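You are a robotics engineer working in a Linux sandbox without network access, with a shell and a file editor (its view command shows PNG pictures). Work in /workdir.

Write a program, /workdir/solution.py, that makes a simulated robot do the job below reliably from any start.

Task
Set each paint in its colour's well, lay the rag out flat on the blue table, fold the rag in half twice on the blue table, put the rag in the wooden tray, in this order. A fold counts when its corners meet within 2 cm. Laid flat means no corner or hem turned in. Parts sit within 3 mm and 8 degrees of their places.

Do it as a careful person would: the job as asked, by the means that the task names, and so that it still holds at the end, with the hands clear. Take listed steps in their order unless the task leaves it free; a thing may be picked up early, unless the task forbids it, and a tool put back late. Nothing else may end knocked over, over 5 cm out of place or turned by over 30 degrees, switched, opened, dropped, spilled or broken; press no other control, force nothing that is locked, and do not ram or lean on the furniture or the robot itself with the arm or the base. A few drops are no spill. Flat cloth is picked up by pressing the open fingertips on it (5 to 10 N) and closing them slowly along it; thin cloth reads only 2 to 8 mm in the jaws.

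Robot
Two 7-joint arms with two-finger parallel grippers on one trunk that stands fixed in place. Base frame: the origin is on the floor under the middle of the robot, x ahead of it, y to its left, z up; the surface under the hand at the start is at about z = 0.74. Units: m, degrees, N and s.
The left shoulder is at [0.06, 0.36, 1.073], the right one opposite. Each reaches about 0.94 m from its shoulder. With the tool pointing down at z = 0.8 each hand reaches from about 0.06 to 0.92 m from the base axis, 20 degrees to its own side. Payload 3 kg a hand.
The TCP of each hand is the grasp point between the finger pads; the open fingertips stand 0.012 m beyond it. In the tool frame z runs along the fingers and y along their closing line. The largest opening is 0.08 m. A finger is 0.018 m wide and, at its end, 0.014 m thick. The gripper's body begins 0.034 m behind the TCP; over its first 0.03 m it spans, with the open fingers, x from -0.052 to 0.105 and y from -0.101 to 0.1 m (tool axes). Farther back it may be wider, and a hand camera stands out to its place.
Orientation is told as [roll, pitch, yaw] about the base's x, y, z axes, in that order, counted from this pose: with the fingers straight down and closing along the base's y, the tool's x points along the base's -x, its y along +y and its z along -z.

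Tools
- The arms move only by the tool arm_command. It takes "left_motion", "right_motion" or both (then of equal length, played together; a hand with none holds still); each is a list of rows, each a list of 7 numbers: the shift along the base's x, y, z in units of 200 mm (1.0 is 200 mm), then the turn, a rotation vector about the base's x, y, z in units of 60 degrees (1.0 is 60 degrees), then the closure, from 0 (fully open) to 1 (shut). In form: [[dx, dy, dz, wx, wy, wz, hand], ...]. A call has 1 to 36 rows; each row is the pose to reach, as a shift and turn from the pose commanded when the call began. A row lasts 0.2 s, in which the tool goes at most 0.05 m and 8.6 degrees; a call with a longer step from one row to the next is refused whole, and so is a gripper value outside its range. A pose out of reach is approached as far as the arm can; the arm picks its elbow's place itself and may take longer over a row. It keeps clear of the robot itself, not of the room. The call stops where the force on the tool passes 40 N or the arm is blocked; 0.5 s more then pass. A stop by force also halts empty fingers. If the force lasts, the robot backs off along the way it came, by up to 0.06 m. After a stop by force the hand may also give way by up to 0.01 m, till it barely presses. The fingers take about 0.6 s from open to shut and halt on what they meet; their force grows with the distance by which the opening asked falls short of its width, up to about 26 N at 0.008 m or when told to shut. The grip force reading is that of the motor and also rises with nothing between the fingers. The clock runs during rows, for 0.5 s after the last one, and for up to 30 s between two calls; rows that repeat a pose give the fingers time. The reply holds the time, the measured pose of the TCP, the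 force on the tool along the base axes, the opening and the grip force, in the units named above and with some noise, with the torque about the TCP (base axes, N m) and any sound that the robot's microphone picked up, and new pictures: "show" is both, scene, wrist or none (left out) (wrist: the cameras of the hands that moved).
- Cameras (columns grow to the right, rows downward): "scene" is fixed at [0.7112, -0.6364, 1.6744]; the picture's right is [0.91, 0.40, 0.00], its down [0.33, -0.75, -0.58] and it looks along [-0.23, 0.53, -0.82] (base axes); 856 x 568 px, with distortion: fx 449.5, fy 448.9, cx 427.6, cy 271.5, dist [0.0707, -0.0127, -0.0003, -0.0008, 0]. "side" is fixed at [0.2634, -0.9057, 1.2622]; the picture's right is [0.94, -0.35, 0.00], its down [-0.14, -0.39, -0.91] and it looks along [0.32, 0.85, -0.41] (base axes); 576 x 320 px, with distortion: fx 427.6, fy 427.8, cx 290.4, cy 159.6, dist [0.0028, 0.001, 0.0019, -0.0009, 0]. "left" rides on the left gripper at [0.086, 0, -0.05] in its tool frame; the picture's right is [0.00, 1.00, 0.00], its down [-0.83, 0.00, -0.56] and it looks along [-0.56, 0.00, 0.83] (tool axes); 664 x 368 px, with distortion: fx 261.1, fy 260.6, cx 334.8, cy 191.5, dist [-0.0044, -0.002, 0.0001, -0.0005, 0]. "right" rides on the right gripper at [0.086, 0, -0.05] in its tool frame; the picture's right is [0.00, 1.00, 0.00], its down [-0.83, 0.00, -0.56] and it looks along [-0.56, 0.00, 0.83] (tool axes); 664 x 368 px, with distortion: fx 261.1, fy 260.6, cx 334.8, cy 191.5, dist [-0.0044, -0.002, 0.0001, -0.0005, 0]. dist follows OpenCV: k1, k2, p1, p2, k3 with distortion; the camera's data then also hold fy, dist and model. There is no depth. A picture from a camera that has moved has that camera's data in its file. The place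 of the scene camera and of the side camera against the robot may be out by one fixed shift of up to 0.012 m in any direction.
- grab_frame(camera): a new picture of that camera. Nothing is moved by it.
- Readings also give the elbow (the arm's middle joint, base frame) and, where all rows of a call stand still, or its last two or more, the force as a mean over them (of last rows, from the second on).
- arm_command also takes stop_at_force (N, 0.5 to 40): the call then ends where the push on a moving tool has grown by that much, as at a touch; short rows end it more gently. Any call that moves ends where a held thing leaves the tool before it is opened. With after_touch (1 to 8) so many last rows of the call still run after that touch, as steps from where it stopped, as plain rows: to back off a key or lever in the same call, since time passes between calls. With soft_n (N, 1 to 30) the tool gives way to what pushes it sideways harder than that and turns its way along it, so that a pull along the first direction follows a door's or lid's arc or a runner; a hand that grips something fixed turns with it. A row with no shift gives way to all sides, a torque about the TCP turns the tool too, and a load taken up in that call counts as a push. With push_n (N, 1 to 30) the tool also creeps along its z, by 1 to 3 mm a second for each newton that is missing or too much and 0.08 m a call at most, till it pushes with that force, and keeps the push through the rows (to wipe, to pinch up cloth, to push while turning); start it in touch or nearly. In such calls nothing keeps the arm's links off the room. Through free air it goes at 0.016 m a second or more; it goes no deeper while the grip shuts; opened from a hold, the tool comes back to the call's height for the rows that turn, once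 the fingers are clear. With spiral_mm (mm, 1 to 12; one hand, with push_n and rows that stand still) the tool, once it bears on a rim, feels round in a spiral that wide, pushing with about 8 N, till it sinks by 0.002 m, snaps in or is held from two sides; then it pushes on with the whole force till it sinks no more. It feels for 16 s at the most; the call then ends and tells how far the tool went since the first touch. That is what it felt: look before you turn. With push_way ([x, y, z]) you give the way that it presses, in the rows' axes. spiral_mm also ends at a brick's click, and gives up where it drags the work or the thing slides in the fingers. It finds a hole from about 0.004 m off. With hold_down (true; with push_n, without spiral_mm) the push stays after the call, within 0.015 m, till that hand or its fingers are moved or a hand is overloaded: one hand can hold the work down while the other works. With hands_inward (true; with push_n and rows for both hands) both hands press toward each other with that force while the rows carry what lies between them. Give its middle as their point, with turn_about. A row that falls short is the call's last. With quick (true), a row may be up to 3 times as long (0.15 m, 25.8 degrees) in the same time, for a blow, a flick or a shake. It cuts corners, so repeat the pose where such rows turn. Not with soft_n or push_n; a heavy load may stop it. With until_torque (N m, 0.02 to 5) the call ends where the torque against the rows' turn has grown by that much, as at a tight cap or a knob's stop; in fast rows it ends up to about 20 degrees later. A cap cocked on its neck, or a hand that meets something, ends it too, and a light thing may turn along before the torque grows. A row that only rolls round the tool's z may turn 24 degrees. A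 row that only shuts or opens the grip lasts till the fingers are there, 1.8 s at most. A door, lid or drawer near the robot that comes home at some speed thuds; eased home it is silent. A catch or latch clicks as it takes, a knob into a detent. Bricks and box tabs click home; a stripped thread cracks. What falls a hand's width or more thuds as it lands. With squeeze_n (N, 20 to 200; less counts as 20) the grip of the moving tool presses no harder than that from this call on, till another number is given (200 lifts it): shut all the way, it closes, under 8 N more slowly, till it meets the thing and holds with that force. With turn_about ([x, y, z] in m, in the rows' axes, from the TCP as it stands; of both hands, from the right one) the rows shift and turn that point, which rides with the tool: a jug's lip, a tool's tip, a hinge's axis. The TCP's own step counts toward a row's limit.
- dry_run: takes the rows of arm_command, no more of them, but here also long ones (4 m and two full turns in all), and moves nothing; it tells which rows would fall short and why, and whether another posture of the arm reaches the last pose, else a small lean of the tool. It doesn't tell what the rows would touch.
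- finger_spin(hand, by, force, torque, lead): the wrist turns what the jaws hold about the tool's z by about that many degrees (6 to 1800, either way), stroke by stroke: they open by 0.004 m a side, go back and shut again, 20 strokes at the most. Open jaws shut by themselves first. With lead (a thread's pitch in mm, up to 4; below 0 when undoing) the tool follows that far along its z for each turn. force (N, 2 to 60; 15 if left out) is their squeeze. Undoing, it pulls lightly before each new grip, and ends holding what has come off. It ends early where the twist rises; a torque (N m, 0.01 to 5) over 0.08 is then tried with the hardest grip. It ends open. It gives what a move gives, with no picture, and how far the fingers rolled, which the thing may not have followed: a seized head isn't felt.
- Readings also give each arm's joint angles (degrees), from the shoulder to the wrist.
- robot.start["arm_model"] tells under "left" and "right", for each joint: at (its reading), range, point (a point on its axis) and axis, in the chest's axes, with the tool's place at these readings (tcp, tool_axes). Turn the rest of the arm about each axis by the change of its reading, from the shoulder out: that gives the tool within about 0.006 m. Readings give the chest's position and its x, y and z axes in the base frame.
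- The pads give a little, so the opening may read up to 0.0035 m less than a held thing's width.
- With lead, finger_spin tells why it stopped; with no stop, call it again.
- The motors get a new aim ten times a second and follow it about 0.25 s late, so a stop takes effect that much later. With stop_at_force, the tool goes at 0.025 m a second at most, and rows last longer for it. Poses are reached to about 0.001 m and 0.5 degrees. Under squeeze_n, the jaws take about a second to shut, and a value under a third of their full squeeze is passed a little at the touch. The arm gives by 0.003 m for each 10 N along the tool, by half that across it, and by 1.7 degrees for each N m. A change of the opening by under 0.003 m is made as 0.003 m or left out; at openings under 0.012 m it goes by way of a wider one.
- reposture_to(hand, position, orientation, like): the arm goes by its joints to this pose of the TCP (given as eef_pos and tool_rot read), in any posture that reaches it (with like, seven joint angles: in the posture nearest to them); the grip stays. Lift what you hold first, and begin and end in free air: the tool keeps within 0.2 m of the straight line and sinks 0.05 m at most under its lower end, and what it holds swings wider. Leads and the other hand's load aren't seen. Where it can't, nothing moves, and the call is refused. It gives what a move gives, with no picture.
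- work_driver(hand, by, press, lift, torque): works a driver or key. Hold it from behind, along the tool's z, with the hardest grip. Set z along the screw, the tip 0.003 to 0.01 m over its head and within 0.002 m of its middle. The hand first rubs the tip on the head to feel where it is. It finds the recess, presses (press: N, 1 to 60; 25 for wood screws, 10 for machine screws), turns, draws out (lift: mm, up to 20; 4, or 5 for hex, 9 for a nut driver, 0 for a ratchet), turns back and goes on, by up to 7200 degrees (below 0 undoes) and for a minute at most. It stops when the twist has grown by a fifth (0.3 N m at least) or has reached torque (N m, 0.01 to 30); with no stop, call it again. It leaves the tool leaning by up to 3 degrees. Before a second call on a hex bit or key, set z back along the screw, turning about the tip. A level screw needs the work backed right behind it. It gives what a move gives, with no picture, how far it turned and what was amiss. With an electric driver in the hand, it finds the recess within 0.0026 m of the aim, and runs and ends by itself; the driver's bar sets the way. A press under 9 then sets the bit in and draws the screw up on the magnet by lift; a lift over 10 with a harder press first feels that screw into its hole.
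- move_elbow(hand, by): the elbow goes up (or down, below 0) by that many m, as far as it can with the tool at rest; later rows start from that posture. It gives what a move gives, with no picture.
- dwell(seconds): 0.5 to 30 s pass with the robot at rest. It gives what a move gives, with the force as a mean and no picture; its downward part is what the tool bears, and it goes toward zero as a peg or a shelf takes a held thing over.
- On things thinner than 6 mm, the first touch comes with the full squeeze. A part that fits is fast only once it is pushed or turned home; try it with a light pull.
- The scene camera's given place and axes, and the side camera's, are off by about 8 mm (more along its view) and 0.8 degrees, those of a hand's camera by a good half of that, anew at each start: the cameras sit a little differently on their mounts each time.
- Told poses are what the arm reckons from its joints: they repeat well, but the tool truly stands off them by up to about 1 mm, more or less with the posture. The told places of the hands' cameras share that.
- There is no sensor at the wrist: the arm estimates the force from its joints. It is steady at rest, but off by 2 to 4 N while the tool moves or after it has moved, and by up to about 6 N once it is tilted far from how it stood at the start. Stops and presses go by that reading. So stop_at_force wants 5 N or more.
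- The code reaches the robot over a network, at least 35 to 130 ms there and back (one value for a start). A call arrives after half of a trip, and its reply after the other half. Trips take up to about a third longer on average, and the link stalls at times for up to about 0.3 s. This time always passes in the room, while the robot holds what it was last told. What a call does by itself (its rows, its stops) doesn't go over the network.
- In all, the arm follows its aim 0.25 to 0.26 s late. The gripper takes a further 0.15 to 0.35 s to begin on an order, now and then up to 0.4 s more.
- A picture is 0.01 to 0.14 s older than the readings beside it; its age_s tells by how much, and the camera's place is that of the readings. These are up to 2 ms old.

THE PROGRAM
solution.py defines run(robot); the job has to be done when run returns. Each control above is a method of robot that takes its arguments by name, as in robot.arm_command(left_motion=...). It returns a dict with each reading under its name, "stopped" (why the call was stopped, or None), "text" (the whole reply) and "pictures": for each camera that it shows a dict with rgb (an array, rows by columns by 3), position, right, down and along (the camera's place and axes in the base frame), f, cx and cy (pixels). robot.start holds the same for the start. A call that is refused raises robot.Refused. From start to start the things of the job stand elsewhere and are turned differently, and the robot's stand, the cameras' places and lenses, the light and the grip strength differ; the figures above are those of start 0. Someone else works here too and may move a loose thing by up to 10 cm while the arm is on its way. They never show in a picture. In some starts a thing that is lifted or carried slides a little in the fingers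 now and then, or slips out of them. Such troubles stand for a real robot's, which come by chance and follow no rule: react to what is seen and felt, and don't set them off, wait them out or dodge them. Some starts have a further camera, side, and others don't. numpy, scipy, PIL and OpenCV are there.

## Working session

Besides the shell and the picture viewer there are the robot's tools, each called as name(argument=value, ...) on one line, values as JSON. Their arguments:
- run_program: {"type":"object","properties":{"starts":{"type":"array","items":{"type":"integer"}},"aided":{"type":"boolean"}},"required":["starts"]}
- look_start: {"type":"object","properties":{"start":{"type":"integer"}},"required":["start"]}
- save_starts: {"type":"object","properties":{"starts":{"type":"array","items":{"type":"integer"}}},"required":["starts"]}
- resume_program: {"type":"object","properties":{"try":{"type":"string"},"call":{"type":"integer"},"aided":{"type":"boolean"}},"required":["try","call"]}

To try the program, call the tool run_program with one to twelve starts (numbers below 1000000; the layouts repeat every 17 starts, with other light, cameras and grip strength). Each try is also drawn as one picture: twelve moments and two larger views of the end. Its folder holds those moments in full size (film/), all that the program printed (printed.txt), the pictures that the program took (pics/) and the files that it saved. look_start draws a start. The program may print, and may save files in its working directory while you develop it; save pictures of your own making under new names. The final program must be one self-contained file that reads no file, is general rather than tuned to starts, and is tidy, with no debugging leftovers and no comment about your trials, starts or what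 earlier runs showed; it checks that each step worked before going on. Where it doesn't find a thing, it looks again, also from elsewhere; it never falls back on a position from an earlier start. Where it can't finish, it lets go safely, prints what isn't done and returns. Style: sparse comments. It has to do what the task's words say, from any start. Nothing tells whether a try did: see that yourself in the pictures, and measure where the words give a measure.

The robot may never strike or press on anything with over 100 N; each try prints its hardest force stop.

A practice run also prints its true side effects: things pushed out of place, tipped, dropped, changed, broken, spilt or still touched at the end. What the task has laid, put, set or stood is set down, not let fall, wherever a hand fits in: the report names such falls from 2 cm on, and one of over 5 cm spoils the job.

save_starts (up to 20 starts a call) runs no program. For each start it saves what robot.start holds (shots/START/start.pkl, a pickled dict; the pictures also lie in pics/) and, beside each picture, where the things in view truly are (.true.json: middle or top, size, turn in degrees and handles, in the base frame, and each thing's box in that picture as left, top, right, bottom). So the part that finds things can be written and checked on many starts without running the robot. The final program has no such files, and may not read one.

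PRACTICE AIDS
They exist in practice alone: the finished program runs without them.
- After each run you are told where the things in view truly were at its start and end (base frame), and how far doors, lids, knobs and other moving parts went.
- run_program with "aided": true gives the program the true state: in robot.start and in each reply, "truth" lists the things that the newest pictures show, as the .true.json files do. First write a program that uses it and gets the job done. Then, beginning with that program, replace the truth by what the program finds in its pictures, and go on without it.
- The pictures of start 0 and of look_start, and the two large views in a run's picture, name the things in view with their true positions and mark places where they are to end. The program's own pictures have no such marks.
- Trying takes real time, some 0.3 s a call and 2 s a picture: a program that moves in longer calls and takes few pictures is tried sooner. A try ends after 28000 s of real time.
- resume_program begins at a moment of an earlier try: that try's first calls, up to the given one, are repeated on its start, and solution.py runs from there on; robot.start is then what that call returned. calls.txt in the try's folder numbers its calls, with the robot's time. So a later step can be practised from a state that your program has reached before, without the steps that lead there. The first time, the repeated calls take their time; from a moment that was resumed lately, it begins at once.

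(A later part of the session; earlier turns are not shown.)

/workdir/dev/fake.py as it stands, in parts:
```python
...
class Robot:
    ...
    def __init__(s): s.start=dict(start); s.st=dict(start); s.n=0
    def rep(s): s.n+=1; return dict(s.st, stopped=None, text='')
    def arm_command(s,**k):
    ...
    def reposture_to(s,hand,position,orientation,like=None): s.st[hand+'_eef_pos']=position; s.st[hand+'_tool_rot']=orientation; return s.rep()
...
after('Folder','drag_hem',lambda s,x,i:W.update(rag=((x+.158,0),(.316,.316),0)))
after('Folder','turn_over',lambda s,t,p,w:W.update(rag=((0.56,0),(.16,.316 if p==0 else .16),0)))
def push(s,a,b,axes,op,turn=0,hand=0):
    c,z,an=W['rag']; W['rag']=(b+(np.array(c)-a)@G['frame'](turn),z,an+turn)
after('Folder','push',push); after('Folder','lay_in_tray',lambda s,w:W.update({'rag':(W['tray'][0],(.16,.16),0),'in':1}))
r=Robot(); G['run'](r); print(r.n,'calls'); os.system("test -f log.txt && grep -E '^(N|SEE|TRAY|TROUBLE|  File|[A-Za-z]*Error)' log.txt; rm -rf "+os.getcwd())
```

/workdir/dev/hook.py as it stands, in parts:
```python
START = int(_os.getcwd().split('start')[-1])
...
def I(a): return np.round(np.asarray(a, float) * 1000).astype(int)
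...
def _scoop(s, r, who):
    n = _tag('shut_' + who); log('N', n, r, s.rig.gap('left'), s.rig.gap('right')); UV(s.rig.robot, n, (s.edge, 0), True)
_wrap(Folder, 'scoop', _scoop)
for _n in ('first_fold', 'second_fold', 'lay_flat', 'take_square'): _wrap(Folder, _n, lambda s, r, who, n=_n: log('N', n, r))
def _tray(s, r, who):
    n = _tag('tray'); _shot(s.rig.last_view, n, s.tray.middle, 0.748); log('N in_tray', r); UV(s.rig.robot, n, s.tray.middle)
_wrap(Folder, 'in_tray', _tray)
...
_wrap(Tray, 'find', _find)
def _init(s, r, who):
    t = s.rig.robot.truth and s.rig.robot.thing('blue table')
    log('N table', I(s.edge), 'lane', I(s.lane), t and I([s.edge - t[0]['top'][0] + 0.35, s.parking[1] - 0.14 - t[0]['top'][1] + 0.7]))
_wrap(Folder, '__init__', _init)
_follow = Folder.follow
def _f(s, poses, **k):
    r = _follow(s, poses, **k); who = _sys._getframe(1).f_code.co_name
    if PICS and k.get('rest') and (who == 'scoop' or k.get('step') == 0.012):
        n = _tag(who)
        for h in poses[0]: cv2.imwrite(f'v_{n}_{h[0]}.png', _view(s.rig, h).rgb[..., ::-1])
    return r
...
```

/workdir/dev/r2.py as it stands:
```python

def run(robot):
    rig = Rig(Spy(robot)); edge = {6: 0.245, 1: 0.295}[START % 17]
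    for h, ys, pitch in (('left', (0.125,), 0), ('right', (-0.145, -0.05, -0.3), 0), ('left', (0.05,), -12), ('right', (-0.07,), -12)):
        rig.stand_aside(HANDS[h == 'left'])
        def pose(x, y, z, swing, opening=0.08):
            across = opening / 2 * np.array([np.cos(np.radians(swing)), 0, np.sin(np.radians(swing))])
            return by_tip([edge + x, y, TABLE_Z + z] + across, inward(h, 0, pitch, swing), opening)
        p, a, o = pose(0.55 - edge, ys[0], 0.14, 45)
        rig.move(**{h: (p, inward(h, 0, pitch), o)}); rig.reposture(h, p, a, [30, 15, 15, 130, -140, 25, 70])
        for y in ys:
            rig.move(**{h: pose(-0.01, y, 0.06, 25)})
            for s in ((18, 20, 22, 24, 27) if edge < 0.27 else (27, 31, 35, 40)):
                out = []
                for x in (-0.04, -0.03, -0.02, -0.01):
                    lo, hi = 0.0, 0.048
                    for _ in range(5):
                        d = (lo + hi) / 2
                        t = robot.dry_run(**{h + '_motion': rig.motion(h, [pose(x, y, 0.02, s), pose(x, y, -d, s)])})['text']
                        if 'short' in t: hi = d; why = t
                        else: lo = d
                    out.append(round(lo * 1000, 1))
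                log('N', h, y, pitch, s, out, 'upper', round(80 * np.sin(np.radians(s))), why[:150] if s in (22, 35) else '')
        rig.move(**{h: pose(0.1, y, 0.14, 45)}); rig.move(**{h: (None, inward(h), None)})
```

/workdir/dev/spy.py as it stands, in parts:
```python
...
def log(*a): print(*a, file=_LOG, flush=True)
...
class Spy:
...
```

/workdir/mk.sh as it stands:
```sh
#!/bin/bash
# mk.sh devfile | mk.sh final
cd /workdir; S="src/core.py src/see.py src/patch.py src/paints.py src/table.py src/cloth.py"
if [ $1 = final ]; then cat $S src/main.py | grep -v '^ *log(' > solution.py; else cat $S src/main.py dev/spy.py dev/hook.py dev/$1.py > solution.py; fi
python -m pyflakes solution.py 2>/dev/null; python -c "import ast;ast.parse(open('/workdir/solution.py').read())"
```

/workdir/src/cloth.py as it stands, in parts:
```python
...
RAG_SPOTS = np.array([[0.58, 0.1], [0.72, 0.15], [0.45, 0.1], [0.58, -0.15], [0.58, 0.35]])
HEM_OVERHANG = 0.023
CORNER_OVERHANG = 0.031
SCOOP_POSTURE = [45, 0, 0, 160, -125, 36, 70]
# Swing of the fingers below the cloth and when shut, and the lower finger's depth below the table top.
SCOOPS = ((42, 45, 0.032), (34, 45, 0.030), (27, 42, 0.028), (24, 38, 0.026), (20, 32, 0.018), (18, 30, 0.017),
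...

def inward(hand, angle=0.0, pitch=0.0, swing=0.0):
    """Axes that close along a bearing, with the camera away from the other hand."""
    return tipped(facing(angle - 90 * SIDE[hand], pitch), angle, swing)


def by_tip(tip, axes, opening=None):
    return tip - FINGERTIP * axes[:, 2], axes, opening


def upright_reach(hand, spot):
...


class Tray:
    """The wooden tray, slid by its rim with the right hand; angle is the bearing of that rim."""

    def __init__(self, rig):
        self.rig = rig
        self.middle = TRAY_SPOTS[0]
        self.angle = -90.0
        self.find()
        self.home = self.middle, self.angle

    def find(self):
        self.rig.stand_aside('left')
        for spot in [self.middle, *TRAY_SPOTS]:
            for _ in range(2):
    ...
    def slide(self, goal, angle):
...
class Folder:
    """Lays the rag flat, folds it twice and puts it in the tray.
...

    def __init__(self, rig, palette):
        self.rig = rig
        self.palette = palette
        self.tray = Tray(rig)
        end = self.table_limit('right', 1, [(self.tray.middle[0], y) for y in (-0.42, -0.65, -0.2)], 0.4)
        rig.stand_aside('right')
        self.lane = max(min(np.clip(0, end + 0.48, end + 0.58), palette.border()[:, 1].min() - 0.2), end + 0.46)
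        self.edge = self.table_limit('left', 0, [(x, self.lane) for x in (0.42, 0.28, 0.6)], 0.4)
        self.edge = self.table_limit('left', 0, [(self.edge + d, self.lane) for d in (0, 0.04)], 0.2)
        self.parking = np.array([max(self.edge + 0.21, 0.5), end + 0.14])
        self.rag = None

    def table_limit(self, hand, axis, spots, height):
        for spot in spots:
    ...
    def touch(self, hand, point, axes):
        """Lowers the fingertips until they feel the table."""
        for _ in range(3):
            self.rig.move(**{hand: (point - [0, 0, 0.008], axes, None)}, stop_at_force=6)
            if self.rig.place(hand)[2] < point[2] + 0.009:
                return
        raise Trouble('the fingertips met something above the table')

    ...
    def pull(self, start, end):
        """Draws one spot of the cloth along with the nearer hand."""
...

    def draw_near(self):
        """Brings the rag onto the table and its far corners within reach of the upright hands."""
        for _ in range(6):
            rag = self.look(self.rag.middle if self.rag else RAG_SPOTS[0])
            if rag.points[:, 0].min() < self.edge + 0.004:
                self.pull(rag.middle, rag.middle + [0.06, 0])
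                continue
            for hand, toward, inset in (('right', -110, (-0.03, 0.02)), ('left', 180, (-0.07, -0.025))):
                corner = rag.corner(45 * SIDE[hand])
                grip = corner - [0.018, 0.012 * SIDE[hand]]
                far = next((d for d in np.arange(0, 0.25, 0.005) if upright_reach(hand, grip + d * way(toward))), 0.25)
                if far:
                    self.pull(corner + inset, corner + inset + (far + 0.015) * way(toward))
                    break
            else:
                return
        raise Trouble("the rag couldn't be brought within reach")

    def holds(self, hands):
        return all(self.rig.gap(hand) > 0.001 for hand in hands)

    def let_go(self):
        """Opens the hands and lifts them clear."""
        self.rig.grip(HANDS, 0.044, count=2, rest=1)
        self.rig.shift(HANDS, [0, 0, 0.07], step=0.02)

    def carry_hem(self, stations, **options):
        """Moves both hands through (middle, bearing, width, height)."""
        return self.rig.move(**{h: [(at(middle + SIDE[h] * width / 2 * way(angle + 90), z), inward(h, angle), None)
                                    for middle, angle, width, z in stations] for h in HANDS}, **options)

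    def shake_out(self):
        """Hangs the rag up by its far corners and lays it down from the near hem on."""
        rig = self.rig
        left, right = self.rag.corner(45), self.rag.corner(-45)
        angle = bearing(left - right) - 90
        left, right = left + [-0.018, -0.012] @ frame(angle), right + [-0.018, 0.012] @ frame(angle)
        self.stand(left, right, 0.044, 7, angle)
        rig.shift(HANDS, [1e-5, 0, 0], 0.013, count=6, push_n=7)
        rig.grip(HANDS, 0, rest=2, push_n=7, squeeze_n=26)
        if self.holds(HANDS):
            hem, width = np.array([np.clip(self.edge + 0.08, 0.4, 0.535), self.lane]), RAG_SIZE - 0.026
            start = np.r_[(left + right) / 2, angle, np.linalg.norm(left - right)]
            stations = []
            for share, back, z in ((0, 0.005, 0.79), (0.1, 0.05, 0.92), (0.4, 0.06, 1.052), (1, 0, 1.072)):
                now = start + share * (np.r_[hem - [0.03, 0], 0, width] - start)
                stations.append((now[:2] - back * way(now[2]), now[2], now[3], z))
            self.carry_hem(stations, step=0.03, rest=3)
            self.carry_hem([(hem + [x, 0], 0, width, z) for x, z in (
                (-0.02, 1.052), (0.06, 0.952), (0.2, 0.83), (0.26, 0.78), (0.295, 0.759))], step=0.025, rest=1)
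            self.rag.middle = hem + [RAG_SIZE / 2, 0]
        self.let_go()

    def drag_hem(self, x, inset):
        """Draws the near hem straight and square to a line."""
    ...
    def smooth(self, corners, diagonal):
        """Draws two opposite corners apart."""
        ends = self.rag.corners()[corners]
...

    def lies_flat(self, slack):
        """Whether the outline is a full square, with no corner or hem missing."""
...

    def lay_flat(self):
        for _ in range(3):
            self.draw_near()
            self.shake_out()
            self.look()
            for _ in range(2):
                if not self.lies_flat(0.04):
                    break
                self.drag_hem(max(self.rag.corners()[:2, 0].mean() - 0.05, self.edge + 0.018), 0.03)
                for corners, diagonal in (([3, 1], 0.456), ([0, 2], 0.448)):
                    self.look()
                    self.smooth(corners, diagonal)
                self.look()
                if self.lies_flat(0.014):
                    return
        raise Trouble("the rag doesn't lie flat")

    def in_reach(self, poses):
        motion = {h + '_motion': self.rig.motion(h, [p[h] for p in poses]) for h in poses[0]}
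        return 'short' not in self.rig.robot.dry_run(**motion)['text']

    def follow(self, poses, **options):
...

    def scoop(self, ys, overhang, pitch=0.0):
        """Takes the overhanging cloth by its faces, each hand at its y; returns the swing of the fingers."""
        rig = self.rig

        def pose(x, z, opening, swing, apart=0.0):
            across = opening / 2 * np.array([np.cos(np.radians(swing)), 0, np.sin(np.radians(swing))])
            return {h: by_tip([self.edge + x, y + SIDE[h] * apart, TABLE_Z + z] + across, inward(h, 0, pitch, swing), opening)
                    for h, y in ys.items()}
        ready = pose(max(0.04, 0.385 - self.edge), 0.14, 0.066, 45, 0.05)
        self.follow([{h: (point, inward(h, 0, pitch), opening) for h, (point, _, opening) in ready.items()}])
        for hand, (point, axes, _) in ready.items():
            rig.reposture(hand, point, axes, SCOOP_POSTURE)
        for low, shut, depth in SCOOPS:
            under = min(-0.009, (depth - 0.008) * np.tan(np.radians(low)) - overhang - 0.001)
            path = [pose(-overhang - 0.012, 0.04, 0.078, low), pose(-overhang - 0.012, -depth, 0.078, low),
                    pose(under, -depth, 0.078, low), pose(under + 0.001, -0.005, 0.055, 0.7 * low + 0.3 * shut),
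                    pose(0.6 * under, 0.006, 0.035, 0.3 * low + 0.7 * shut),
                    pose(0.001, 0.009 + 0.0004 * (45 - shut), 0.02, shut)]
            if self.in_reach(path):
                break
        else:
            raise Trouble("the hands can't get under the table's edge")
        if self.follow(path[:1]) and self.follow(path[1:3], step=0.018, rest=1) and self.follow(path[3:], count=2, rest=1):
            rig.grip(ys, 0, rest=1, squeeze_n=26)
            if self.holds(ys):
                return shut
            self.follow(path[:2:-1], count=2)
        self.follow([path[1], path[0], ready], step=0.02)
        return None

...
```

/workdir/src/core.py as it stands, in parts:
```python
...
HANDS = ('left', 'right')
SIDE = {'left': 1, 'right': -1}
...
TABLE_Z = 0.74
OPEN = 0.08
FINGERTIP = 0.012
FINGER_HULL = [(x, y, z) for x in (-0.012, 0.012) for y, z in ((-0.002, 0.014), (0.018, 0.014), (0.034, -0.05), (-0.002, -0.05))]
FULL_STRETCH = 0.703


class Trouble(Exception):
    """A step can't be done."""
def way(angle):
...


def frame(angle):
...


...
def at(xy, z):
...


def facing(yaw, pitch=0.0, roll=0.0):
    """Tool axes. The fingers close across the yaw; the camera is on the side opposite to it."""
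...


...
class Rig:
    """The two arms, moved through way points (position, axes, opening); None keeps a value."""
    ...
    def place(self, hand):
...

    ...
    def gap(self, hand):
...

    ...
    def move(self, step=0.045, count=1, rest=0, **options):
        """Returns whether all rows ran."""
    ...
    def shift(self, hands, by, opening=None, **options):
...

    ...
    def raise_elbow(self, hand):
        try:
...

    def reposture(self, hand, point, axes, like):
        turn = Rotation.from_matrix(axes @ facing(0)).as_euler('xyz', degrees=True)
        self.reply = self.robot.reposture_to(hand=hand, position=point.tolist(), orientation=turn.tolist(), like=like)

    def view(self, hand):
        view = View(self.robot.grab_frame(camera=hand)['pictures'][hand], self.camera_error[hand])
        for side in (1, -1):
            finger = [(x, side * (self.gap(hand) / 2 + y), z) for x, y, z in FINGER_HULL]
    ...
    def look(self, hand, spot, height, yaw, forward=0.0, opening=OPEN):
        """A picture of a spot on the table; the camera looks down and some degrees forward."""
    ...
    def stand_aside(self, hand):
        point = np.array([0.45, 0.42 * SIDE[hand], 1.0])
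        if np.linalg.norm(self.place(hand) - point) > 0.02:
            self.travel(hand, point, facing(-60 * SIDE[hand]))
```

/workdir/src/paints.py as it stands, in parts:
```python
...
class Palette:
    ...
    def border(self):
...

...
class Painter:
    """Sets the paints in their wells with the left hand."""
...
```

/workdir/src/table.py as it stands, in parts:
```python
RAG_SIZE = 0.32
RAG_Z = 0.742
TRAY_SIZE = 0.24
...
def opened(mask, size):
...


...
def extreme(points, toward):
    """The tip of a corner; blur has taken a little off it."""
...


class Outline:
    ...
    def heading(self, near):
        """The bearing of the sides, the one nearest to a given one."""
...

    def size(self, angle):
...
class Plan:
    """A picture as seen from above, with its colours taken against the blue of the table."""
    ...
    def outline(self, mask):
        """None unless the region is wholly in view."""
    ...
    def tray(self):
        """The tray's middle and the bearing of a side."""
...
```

```bash
cd /workdir && cp -r src src_055 && python - <<'E'
import re
p='src/core.py'; s=open(p).read()
s=s.replace('''        self.reply = self.robot.reposture_to(hand=hand, position=point.tolist(), orientation=turn.tolist(), like=like)
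''','''        try:
            self.reply = self.robot.reposture_to(hand=hand, position=point.tolist(), orientation=turn.tolist(), like=like)
        except self.robot.Refused:
            pass
''')
s=s.rstrip('\n')+'''

    def holds(self, hands):
        return all(self.gap(hand) > self.opening[hand] + 0.001 for hand in hands)

    def clear_away(self):
        """Sets down what the hands hold, opens them and takes them up in the ordinary posture."""
        for hand in HANDS:
            if self.holds([hand]) and self.place(hand)[2] > 0.79:
                self.move(**{hand: (at(self.place(hand), 0.76), None, None)}, stop_at_force=6)
        for hand in HANDS:
            self.grip([hand], min(max(self.gap(hand) + 0.014, 0.04), OPEN), rest=2)
            self.move(**{hand: (at(self.place(hand), max(self.place(hand)[2], 0.9)), None, None)}, step=0.025)
        for hand in HANDS:
            self.reposture(hand, at(ASIDE * [1, SIDE[hand]], 1.0), facing(-60 * SIDE[hand]), ORDINARY_POSTURE)
'''
s=s.replace("point = np.array([0.45, 0.42 * SIDE[hand], 1.0])","point = at(ASIDE * [1, SIDE[hand]], 1.0)")
s=s.replace("FULL_STRETCH = 0.703\n","FULL_STRETCH = 0.703\nASIDE = np.array([0.45, 0.42])\nORDINARY_POSTURE = [-5, -15, 0, 145, 0, 50, -60]\n")
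open(p,'w').write(s)

p='src/cloth.py'; s=open(p).read()
def cut(a,b,new):
    global s
    i=s.index(a); j=s.index(b,i) if b else len(s); s=s[:i]+new+s[j:]
cut('SCOOP_POSTURE =','\n\ndef inward','''SCOOP_POSTURE = [30, 15, 15, 130, -140, 25, 70]
SCOOP_SWINGS = (42, 38, 34, 30, 27, 24, 22, 20, 19, 18, 17, 15)
''')
s=s.replace("if self.rig.place(hand)[2] < point[2] + 0.009:","if self.rig.place(hand)[2] < point[2] + 0.009 + 0.02 * np.linalg.norm(axes[:2, 2]):")
s=s.replace("        self.rag = None\n","        self.rag = None\n        self.shaken = False\n")
cut('    def draw_near','    def let_go','''    def draw_on_table(self):
        rag = self.look(self.rag.middle if self.rag else RAG_SPOTS[0])
        for _ in range(3):
            if rag.points[:, 0].min() > self.edge + 0.004:
                return
            self.pull(rag.middle, rag.middle + [0.08, 0])
            rag = self.look()

    def draw_near(self):
        """Brings the far corners within reach of the upright hands."""
        for _ in range(6):
            for hand, toward, inset in (('right', -110, (-0.03, 0.02)), ('left', 180, (-0.07, -0.025))):
                corner = self.rag.corner(45 * SIDE[hand])
                grip = corner - [0.018, 0.012 * SIDE[hand]]
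                far = next((d for d in np.arange(0, 0.25, 0.005) if upright_reach(hand, grip + d * way(toward))), 0.25)
                if far:
                    self.pull(corner + inset, corner + inset + (far + 0.015) * way(toward))
                    self.look()
                    break
            else:
                return
        raise Trouble("the rag couldn't be brought within reach")

''')
s=s.replace("self.holds(","rig.holds(")
s=s.replace("            self.rag.middle = hem + [RAG_SIZE / 2, 0]\n","            self.rag.middle, self.shaken = hem + [RAG_SIZE / 2, 0], True\n")
cut('    def lay_flat','    def in_reach','''    def lay_flat(self):
        self.draw_on_table()
        for attempt in range(6):
            if not self.shaken or attempt == 2 or not self.lies_flat(0.04):
                self.draw_near()
                self.shake_out()
                self.draw_on_table()
            if self.lies_flat(0.04):
                self.drag_hem(max(self.rag.corners()[:2, 0].mean() - 0.05, self.edge + 0.018), 0.03)
                for corners, diagonal in (([3, 1], 0.456), ([0, 2], 0.448)):
                    self.look()
                    self.smooth(corners, diagonal)
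                self.look()
                if self.lies_flat(0.014):
                    return
        raise Trouble("the rag doesn't lie flat")

''')
cut('    def scoop',None,'''    def scoop(self, ys, overhang, thickness, pitch=0.0):
        """Takes the overhanging cloth by its faces, each hand at its y; returns the swing of the fingers or None."""
        rig = self.rig

        def pose(x, z, opening, swing, apart=0.0):
            """Places the lower fingertips; x counts from the table's edge and z from its top."""
            across = opening / 2 * np.array([np.cos(np.radians(swing)), 0, np.sin(np.radians(swing))])
            return {h: by_tip([self.edge + x, y + SIDE[h] * apart, TABLE_Z + z] + across, inward(h, 0, pitch, swing), opening)
                    for h, y in ys.items()}
        ready = pose(0.57 - self.edge, 0.14, 0.066, 45, 0.05)
        self.follow([{h: (point, inward(h, 0, pitch), opening) for h, (point, _, opening) in ready.items()}])
        for hand, (point, axes, _) in ready.items():
            rig.reposture(hand, point, axes, SCOOP_POSTURE)
        for low in SCOOP_SWINGS:
            depth, shut = min(0.032, 0.078 * np.sin(np.radians(low)) - thickness), min(45, low + 12)
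            under = min(-0.009, (depth - 0.008) * np.tan(np.radians(low)) - overhang - 0.001)
            path = [pose(-overhang - 0.012, 0.04, 0.078, low), pose(-overhang - 0.012, -depth, 0.078, low),
                    pose(under, -depth, 0.078, low), pose(under + 0.001, -0.005, 0.055, 0.7 * low + 0.3 * shut),
                    pose(0.6 * under, 0.006, 0.035, 0.3 * low + 0.7 * shut),
                    pose(0.001, 0.009 + 0.0004 * (45 - shut), 0.02, shut)]
            if self.in_reach(path):
                break
        else:
            raise Trouble("the hands can't get under the table's edge")
        if self.follow(path[:1]) and self.follow(path[1:3], step=0.018, rest=1) and self.follow(path[3:], count=2, rest=1):
            rig.grip(ys, 0, rest=1, squeeze_n=26)
            if rig.holds(ys):
                return shut
            self.follow(path[:2:-1], count=2)
        self.follow([path[1], path[0], ready], step=0.02)
        rig.clear_away()
        return None

    def far_corner(self, hand, view, near):
        """Where a close view shows the far corner on a hand's side."""
        plan = Plan(view, RAG_Z)
        points = plan.grid[opened(plan.pale, 5) & (np.abs(plan.grid - near).max(-1) < 0.03)]
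        return extreme(points, 45 * SIDE[hand]) if len(points) > 200 else near

    def align_cameras(self):
        """Makes the right camera agree with the left one on the far right corner."""
        rig, corner = self.rig, self.rag.corner(-45)
        rig.stand_aside('left')
        view = rig.look('right', corner - [0.06, 0], 0.14, 90, 10)
        off = corner - self.far_corner('right', view, corner)
        log('N align', I(off))
        if np.linalg.norm(off) < 0.015:
            rig.camera_error['right'][:3] += view.axes.T @ at(off, 0)

    def turn_over(self, overhangs, across, pitch, swing):
        """Lays the held hem on the far one; each hand with an overhang watches the far corner on its side."""
        rig = self.rig
        near = {h: self.rag.corner(135 * SIDE[h]) for h in overhangs}
        far = {h: self.rag.corner(45 * SIDE[h]) for h in overhangs}
        grips = {h: rig.place(h)[1] + FINGERTIP * rig.axes(h)[1, 2] for h in HANDS}
        # A far hem that is out of reach is towed nearer by the held one.
        tow = np.clip(far['right'][0] - max(0.69, self.edge + 0.205), 0, 0.12)
        far = {h: corner - [0.8 * tow, 0] for h, corner in far.items()}

        def carry(xs, y, stations, step=0.02):
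            poses = [{h: by_tip([xs.get(h, xs['right']) + x, grips[h] + y, TABLE_Z + z], inward(h, 0, pitch, lean))
                      for h in HANDS} for x, z, lean in stations]
            return self.follow(poses, step=step, rest=1) and rig.holds(HANDS)

        def target():
            return {h: far[h][0] - overhangs[h] for h in far}, across + np.mean([far[h][1] - near[h][1] for h in far])
        if (carry({'right': self.edge}, 0, ((0.01 - 0.4 * tow, 0.05, 40), (0.06 - tow, 0.105, 22)))
                and carry(*target(), ((-0.176, 0.115, 10), (-0.116, 0.12, 0), (-0.061, 0.088, -18), (-0.034, 0.06, -swing)))):
            far = {h: self.far_corner(h, rig.view(h), corner) for h, corner in far.items()}
            log('N far', [I(c - [self.edge, 0]) for c in far.values()], I(list(overhangs.values())))
            self.rag.middle = far['right'] + [-0.08, (grips['left'] - grips['right']) / 2 + 0.02]
            if carry(*target(), ((-0.011, 0.036, -swing),), 0.012):
                rig.grip(HANDS, 0.04, count=2, rest=1)
                rig.shift(HANDS, [0.018, 0, 0.005], step=0.01)
                rig.shift(HANDS, [0, 0, 0.07], step=0.02)
                return True
        rig.clear_away()
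        return False

    def measures(self, width, length):
        """Whether the outline has the size of the folded rag; the folds' bulges add to it."""
        excess = np.sort(self.rag.size(self.rag.heading(0))) - [width, length]
        return excess.min() > -0.02 and excess.max() < 0.028

    def first_fold(self, left_inset):
        lengths = np.subtract(*self.rag.corners()[[[3, 2], [0, 1]], 0])
        self.drag_hem(self.edge - HEM_OVERHANG, 0.05)
        corners = self.look().corners()
        overhangs = self.edge - (corners[[3, 2], 0] - lengths)
        if np.abs(overhangs - HEM_OVERHANG).max() > 0.012:
            return False
        self.align_cameras()
        if not (self.scoop({'left': corners[0, 1] - left_inset, 'right': corners[1, 1] + 0.013}, overhangs.mean(), 0.005)
                and self.turn_over(dict(zip(HANDS, overhangs)), 0.002, 0, 30)):
            return False
        self.look()
        return self.measures(RAG_SIZE / 2, RAG_SIZE)

    def second_fold(self):
        """Turns the strip end on, with its hems to the right, and folds it like the whole rag."""
        angle, middle = self.rag.heading(90), np.array([max(self.edge + 0.19, 0.5), self.lane])
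        for _ in range(3):
            self.push(self.rag.middle, middle, facing(angle - 90), OPEN, -angle)
            angle = self.look(middle).heading(0)
            if not self.measures(RAG_SIZE / 2, RAG_SIZE):
                break
            corners = self.rag.corners(angle)
            length, end = np.linalg.norm(corners[2] - corners[1]), corners[:2].mean(0)
            self.push(end + 0.06 * way(angle), np.array([self.edge - HEM_OVERHANG + 0.06, end[1]]), facing(angle), OPEN, -angle)
            corners = self.look([self.edge + 0.14, end[1]]).corners()
            overhang, y = self.edge - (corners[2, 0] - length), corners[1, 1]
            if abs(overhang - HEM_OVERHANG) < 0.012 and self.scoop({'left': y + 0.135, 'right': y + 0.015}, overhang, 0.006, -12):
                if not self.turn_over({'right': overhang}, -0.002, -12, 24):
                    break
                self.look(height=0.32)
                return self.measures(RAG_SIZE / 2, RAG_SIZE / 2)
            angle = self.look().heading(0)
        return False

    def take_square(self):
        """Turns the loose corners to the table's edge and takes them there; returns the swing of the fingers or None."""
        angle, middle = self.rag.heading(90) + 45, np.array([max(self.edge + 0.15, 0.45), self.lane - 0.05])
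        for _ in range(3):
            self.push(self.rag.middle, middle, facing(angle), 0.07, -angle)
            angle = self.look(middle, 0.32).heading(45) - 45
            if not self.measures(RAG_SIZE / 2, RAG_SIZE / 2):
                break
            corner = self.rag.corner(angle + 180)
            goal = np.array([self.edge - CORNER_OVERHANG + 0.072, middle[1]])
            self.push(corner + 0.072 * way(angle), goal, facing(angle), 0.06, -angle)
            self.tray.find()
            points = self.look([self.edge + 0.08, middle[1]], 0.32).points
            ys = points[points[:, 0] < self.edge + 0.004, 1]
            self.rig.stand_aside('left')
            swing = len(ys) and self.scoop({'right': (ys.min() + ys.max()) / 2}, CORNER_OVERHANG - 0.004, 0.009)
            if swing:
                return swing
            angle = self.look().heading(45) - 45
        return None

    def lay_in_tray(self):
        """Hangs the folded rag from its corner and lays it along the tray's diagonal."""
        rig, swing = self.rig, self.take_square()
        if not swing:
            return False
        angle, grip = 135 + self.tray.angle, rig.place('right')

        def carry(poses, step, rest=1):
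            return rig.move(right=poses, step=step, rest=rest) and rig.holds(['right'])

        def over_tray(*stations):
            return [(at(self.tray.middle + x * way(angle), z), inward('right', angle, 0, lean), None) for x, z, lean in stations]
        lift = [(grip + [x, 0, z], inward('right', 0, 0, lean), None)
                for x, z, lean in ((0.005, 0.05, swing), (0.04, 0.15, swing / 2), (max(0.08, 0.45 - grip[0]), 0.26, 0))]
        if carry(lift, 0.02) and carry(over_tray((0.11, 1.005, 0)), 0.025, 2):
            rig.raise_elbow('right')
            carry(over_tray((0.11, 0.957, 5), (0.04, 0.921, 20), (-0.03, 0.855, 27), (-0.08, 0.792, 27)), 0.015)
            rig.grip(['right'], 0.04, count=2, rest=1)
            rig.shift(['right'], at(-0.018 * way(angle), 0.006), step=0.01)
            rig.shift(['right'], [0, 0, 0.08], step=0.02)
            return True
        rig.clear_away()
        return False

    def in_tray(self):
        plan = Plan(self.tray.find(), 0.748)
        self.rag = plan.outline(plan.rag())
        return bool(self.rag and self.measures(RAG_SIZE / 2, RAG_SIZE / 2)
                    and np.abs((self.rag.points - self.tray.middle) @ frame(self.tray.angle).T).max() < TRAY_SIZE / 2)

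    def fold_and_stow(self, done):
        """Begins again from the flat rag when a fold fails; done lists the steps that hold."""
        self.tray.slide(self.parking, -90.0)
        for left_inset in LEFT_INSETS:
            del done[1:]
            self.lay_flat()
            done.append(STEPS[1])
            if self.first_fold(left_inset) and self.second_fold():
                done.append(STEPS[2])
                if self.lay_in_tray():
                    break
        else:
            raise Trouble("the rag didn't come through the folds and the carrying")
        if not self.in_tray():
            raise Trouble("the rag doesn't lie folded inside the tray")
        done.append(STEPS[3])
''')
s=s.replace("CORNER_OVERHANG = 0.031\n","CORNER_OVERHANG = 0.031\nLEFT_INSETS = (0.035, 0.06, 0.045)\n")
open(p,'w').write(s)
open('src/main.py','w').write('''

STEPS = ('set the paints in their wells', 'lay the rag flat', 'fold the rag twice', 'put the rag in the wooden tray')


def attempt(rig, work):
    try:
        work()
    except (Trouble, rig.robot.Refused) as trouble:
        print('Stopped:', trouble)
        log('TROUBLE', trouble)
        rig.clear_away()
        return False
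    return True


def run(robot):
    rig, done = Rig(robot), []
    painter, folder = Painter(rig), Folder(rig)
    rig.stand_aside('right')
    if attempt(rig, painter.set_all):
        done.append(STEPS[0])
        attempt(rig, lambda: folder.fold_and_stow(painter.palette, done))
    if folder.tray and not attempt(rig, lambda: folder.tray.slide(*folder.tray.home)):
        print("Not done: the wooden tray isn't back in its place")
    for hand in HANDS:
        rig.stand_aside(hand)
    missing = [step for step in STEPS if step not in done]
    print('Not done: ' + ', '.join(missing) if missing else 'Done')
''')
p='src/cloth.py'; s=open(p).read()
s=s.replace('''    def __init__(self, rig, palette):
        self.rig = rig
        self.palette = palette
        self.tray = Tray(rig)
''','''    def __init__(self, rig):
        self.rig = rig
        self.palette = self.tray = self.rag = self.edge = self.lane = None
        self.shaken = False

    def make_room(self):
        """Finds the table's near edge and a lane to work in, and slides the tray to the table's right end."""
        rig = self.rig
        self.tray = Tray(rig)
''').replace("end + 0.58), palette.border()","end + 0.58), self.palette.border()").replace('''        self.parking = np.array([max(self.edge + 0.21, 0.5), end + 0.14])
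        self.rag = None
        self.shaken = False
''','''        log('N table', I(self.edge), 'lane', I(self.lane), 'end', I(end))
        self.tray.slide(np.array([max(self.edge + 0.21, 0.5), end + 0.14]), -90.0)
''').replace("def fold_and_stow(self, done):","def fold_and_stow(self, palette, done):").replace("        self.tray.slide(self.parking, -90.0)\n","        self.palette = palette\n        self.make_room()\n")
open(p,'w').write(s)

p='dev/hook.py'; s=open(p).read()
cut('def _init','_follow =','')
s=s.replace("('first_fold', 'second_fold', 'lay_flat', 'take_square')","('first_fold', 'second_fold', 'lay_flat', 'take_square', 'lay_in_tray', 'turn_over')")
s=s.replace("log('N in_tray', r)","log('N in_tray', r, s.rag and I(s.rag.size(s.rag.heading(0))))")
s=s.replace("log('N', n, r, s.rig.gap('left')","log('N', n, r, s.rig.gap('left')")
s=s.replace("if PICS and k.get('rest') and (who == 'scoop' or k.get('step') == 0.012):","if PICS and k.get('rest') and who == 'scoop':")
s+='''
_run = run
def go(robot, paints=True):
    if not paints: Painter.set_all = Painter.calibrate
    spy = Spy(robot)
    try: _run(spy)
    except Exception:
        import traceback; log('TROUBLE', traceback.format_exc())
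    log('N time', spy.last['time'], spy.n, round(_time.time() - _T0))
'''
open(p,'w').write(s)
open('dev/r3.py','w').write('''
def run(robot):
    global LEFT_INSETS, CORNER_OVERHANG
    if START % 17 == 6:
        i, CORNER_OVERHANG = {6: (0.035, 0.024), 23: (0.05, 0.028), 40: (0.065, 0.024)}[START]; LEFT_INSETS = (i, 0.08); log('VAR', i, CORNER_OVERHANG)
    go(robot, False)
''')
E
./mk.sh r3 && sed -i "s/lambda s,t,p,w:W.update(rag=((0.56,0),(.16,.316 if p==0 else .16),0))/lambda s,t,a,p,w:W.update(rag=((0.56,0),(.16,.316 if p==0 else .16),0))/; s/after('Folder','lay_in_tray',lambda s,w:/after('Folder','lay_in_tray',lambda s:/; s/return dict(s.st, stopped=None, text='')/return dict(s.st, stopped=None, text='')/" dev/fake.py && python dev/fake.py 2>&1 | cut -c1-150 | tail -32
```

```text
SEE draw_on_table2 u [ 76  77 393 393] v [ 157 -158 -159  158] size [317 316] angle 0.0 area 0.969
SEE lay_flat1 u [ 26  27 343 343] v [ 157 -158 -159  158] size [318 317] angle 0.0 area 0.969
SEE lay_flat2 u [ 27  27 343 343] v [ 158 -158 -158  158] size [317 316] angle 0.0 area 0.969
SEE lay_flat3 u [ 27  27 343 343] v [ 158 -158 -158  158] size [317 316] angle 0.0 area 0.969
N lay_flat None
SEE first_fold1 u [  0   0 294 294] v [ 159 -159 -159  158] size [293 316] angle 0.0 area 0.901
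N align [ 2 -1]
N shut_first_fold1 45 0.003 0.003
N far [array([293, 159]), array([ 294, -161])] [22 22]
N turn_over True
SEE first_fold2 u [134 134 295 294] v [ 158 -158 -159  158] size [161 316] angle 0.0 area 0.49
N first_fold True
SEE second_fold1 u [ 32  33 348 347] v [ 81 -81 -80  79] size [317 162] angle 0.0 area 0.49
SEE second_fold2 u [  0   0 293 293] v [ 82 -81 -80  81] size [292 161] angle 0.0 area 0.454
N shut_second_fold1 45 0.003 0.003
N far [array([293, -82])] [22]
N turn_over True
SEE second_fold3 u [134 135 294 295] v [ 79 -81 -80  80] size [160 160] angle 0.0 area 0.247
N second_fold True
SEE take_square1 u [ 47  92 188 211] v [ -38 -105 -126    5] size [160 160] angle -45.0 area 0.247
TRAY [ 555 -373] -90 None
SEE take_square2 u [ 40  34 153 139] v [  22 -117  -95    7] size [160 160] angle -45.0 area 0.239
N shut_take_square1 45 0.08 0.003
N take_square 45
N lay_in_tray True
TRAY [ 555 -373] -90 None
N in_tray True [154 154]
TRAY [ 554 -373] -90 None
TRAY [549 -82] -62 None
N time 0.0 198 16
Done
198 calls
```

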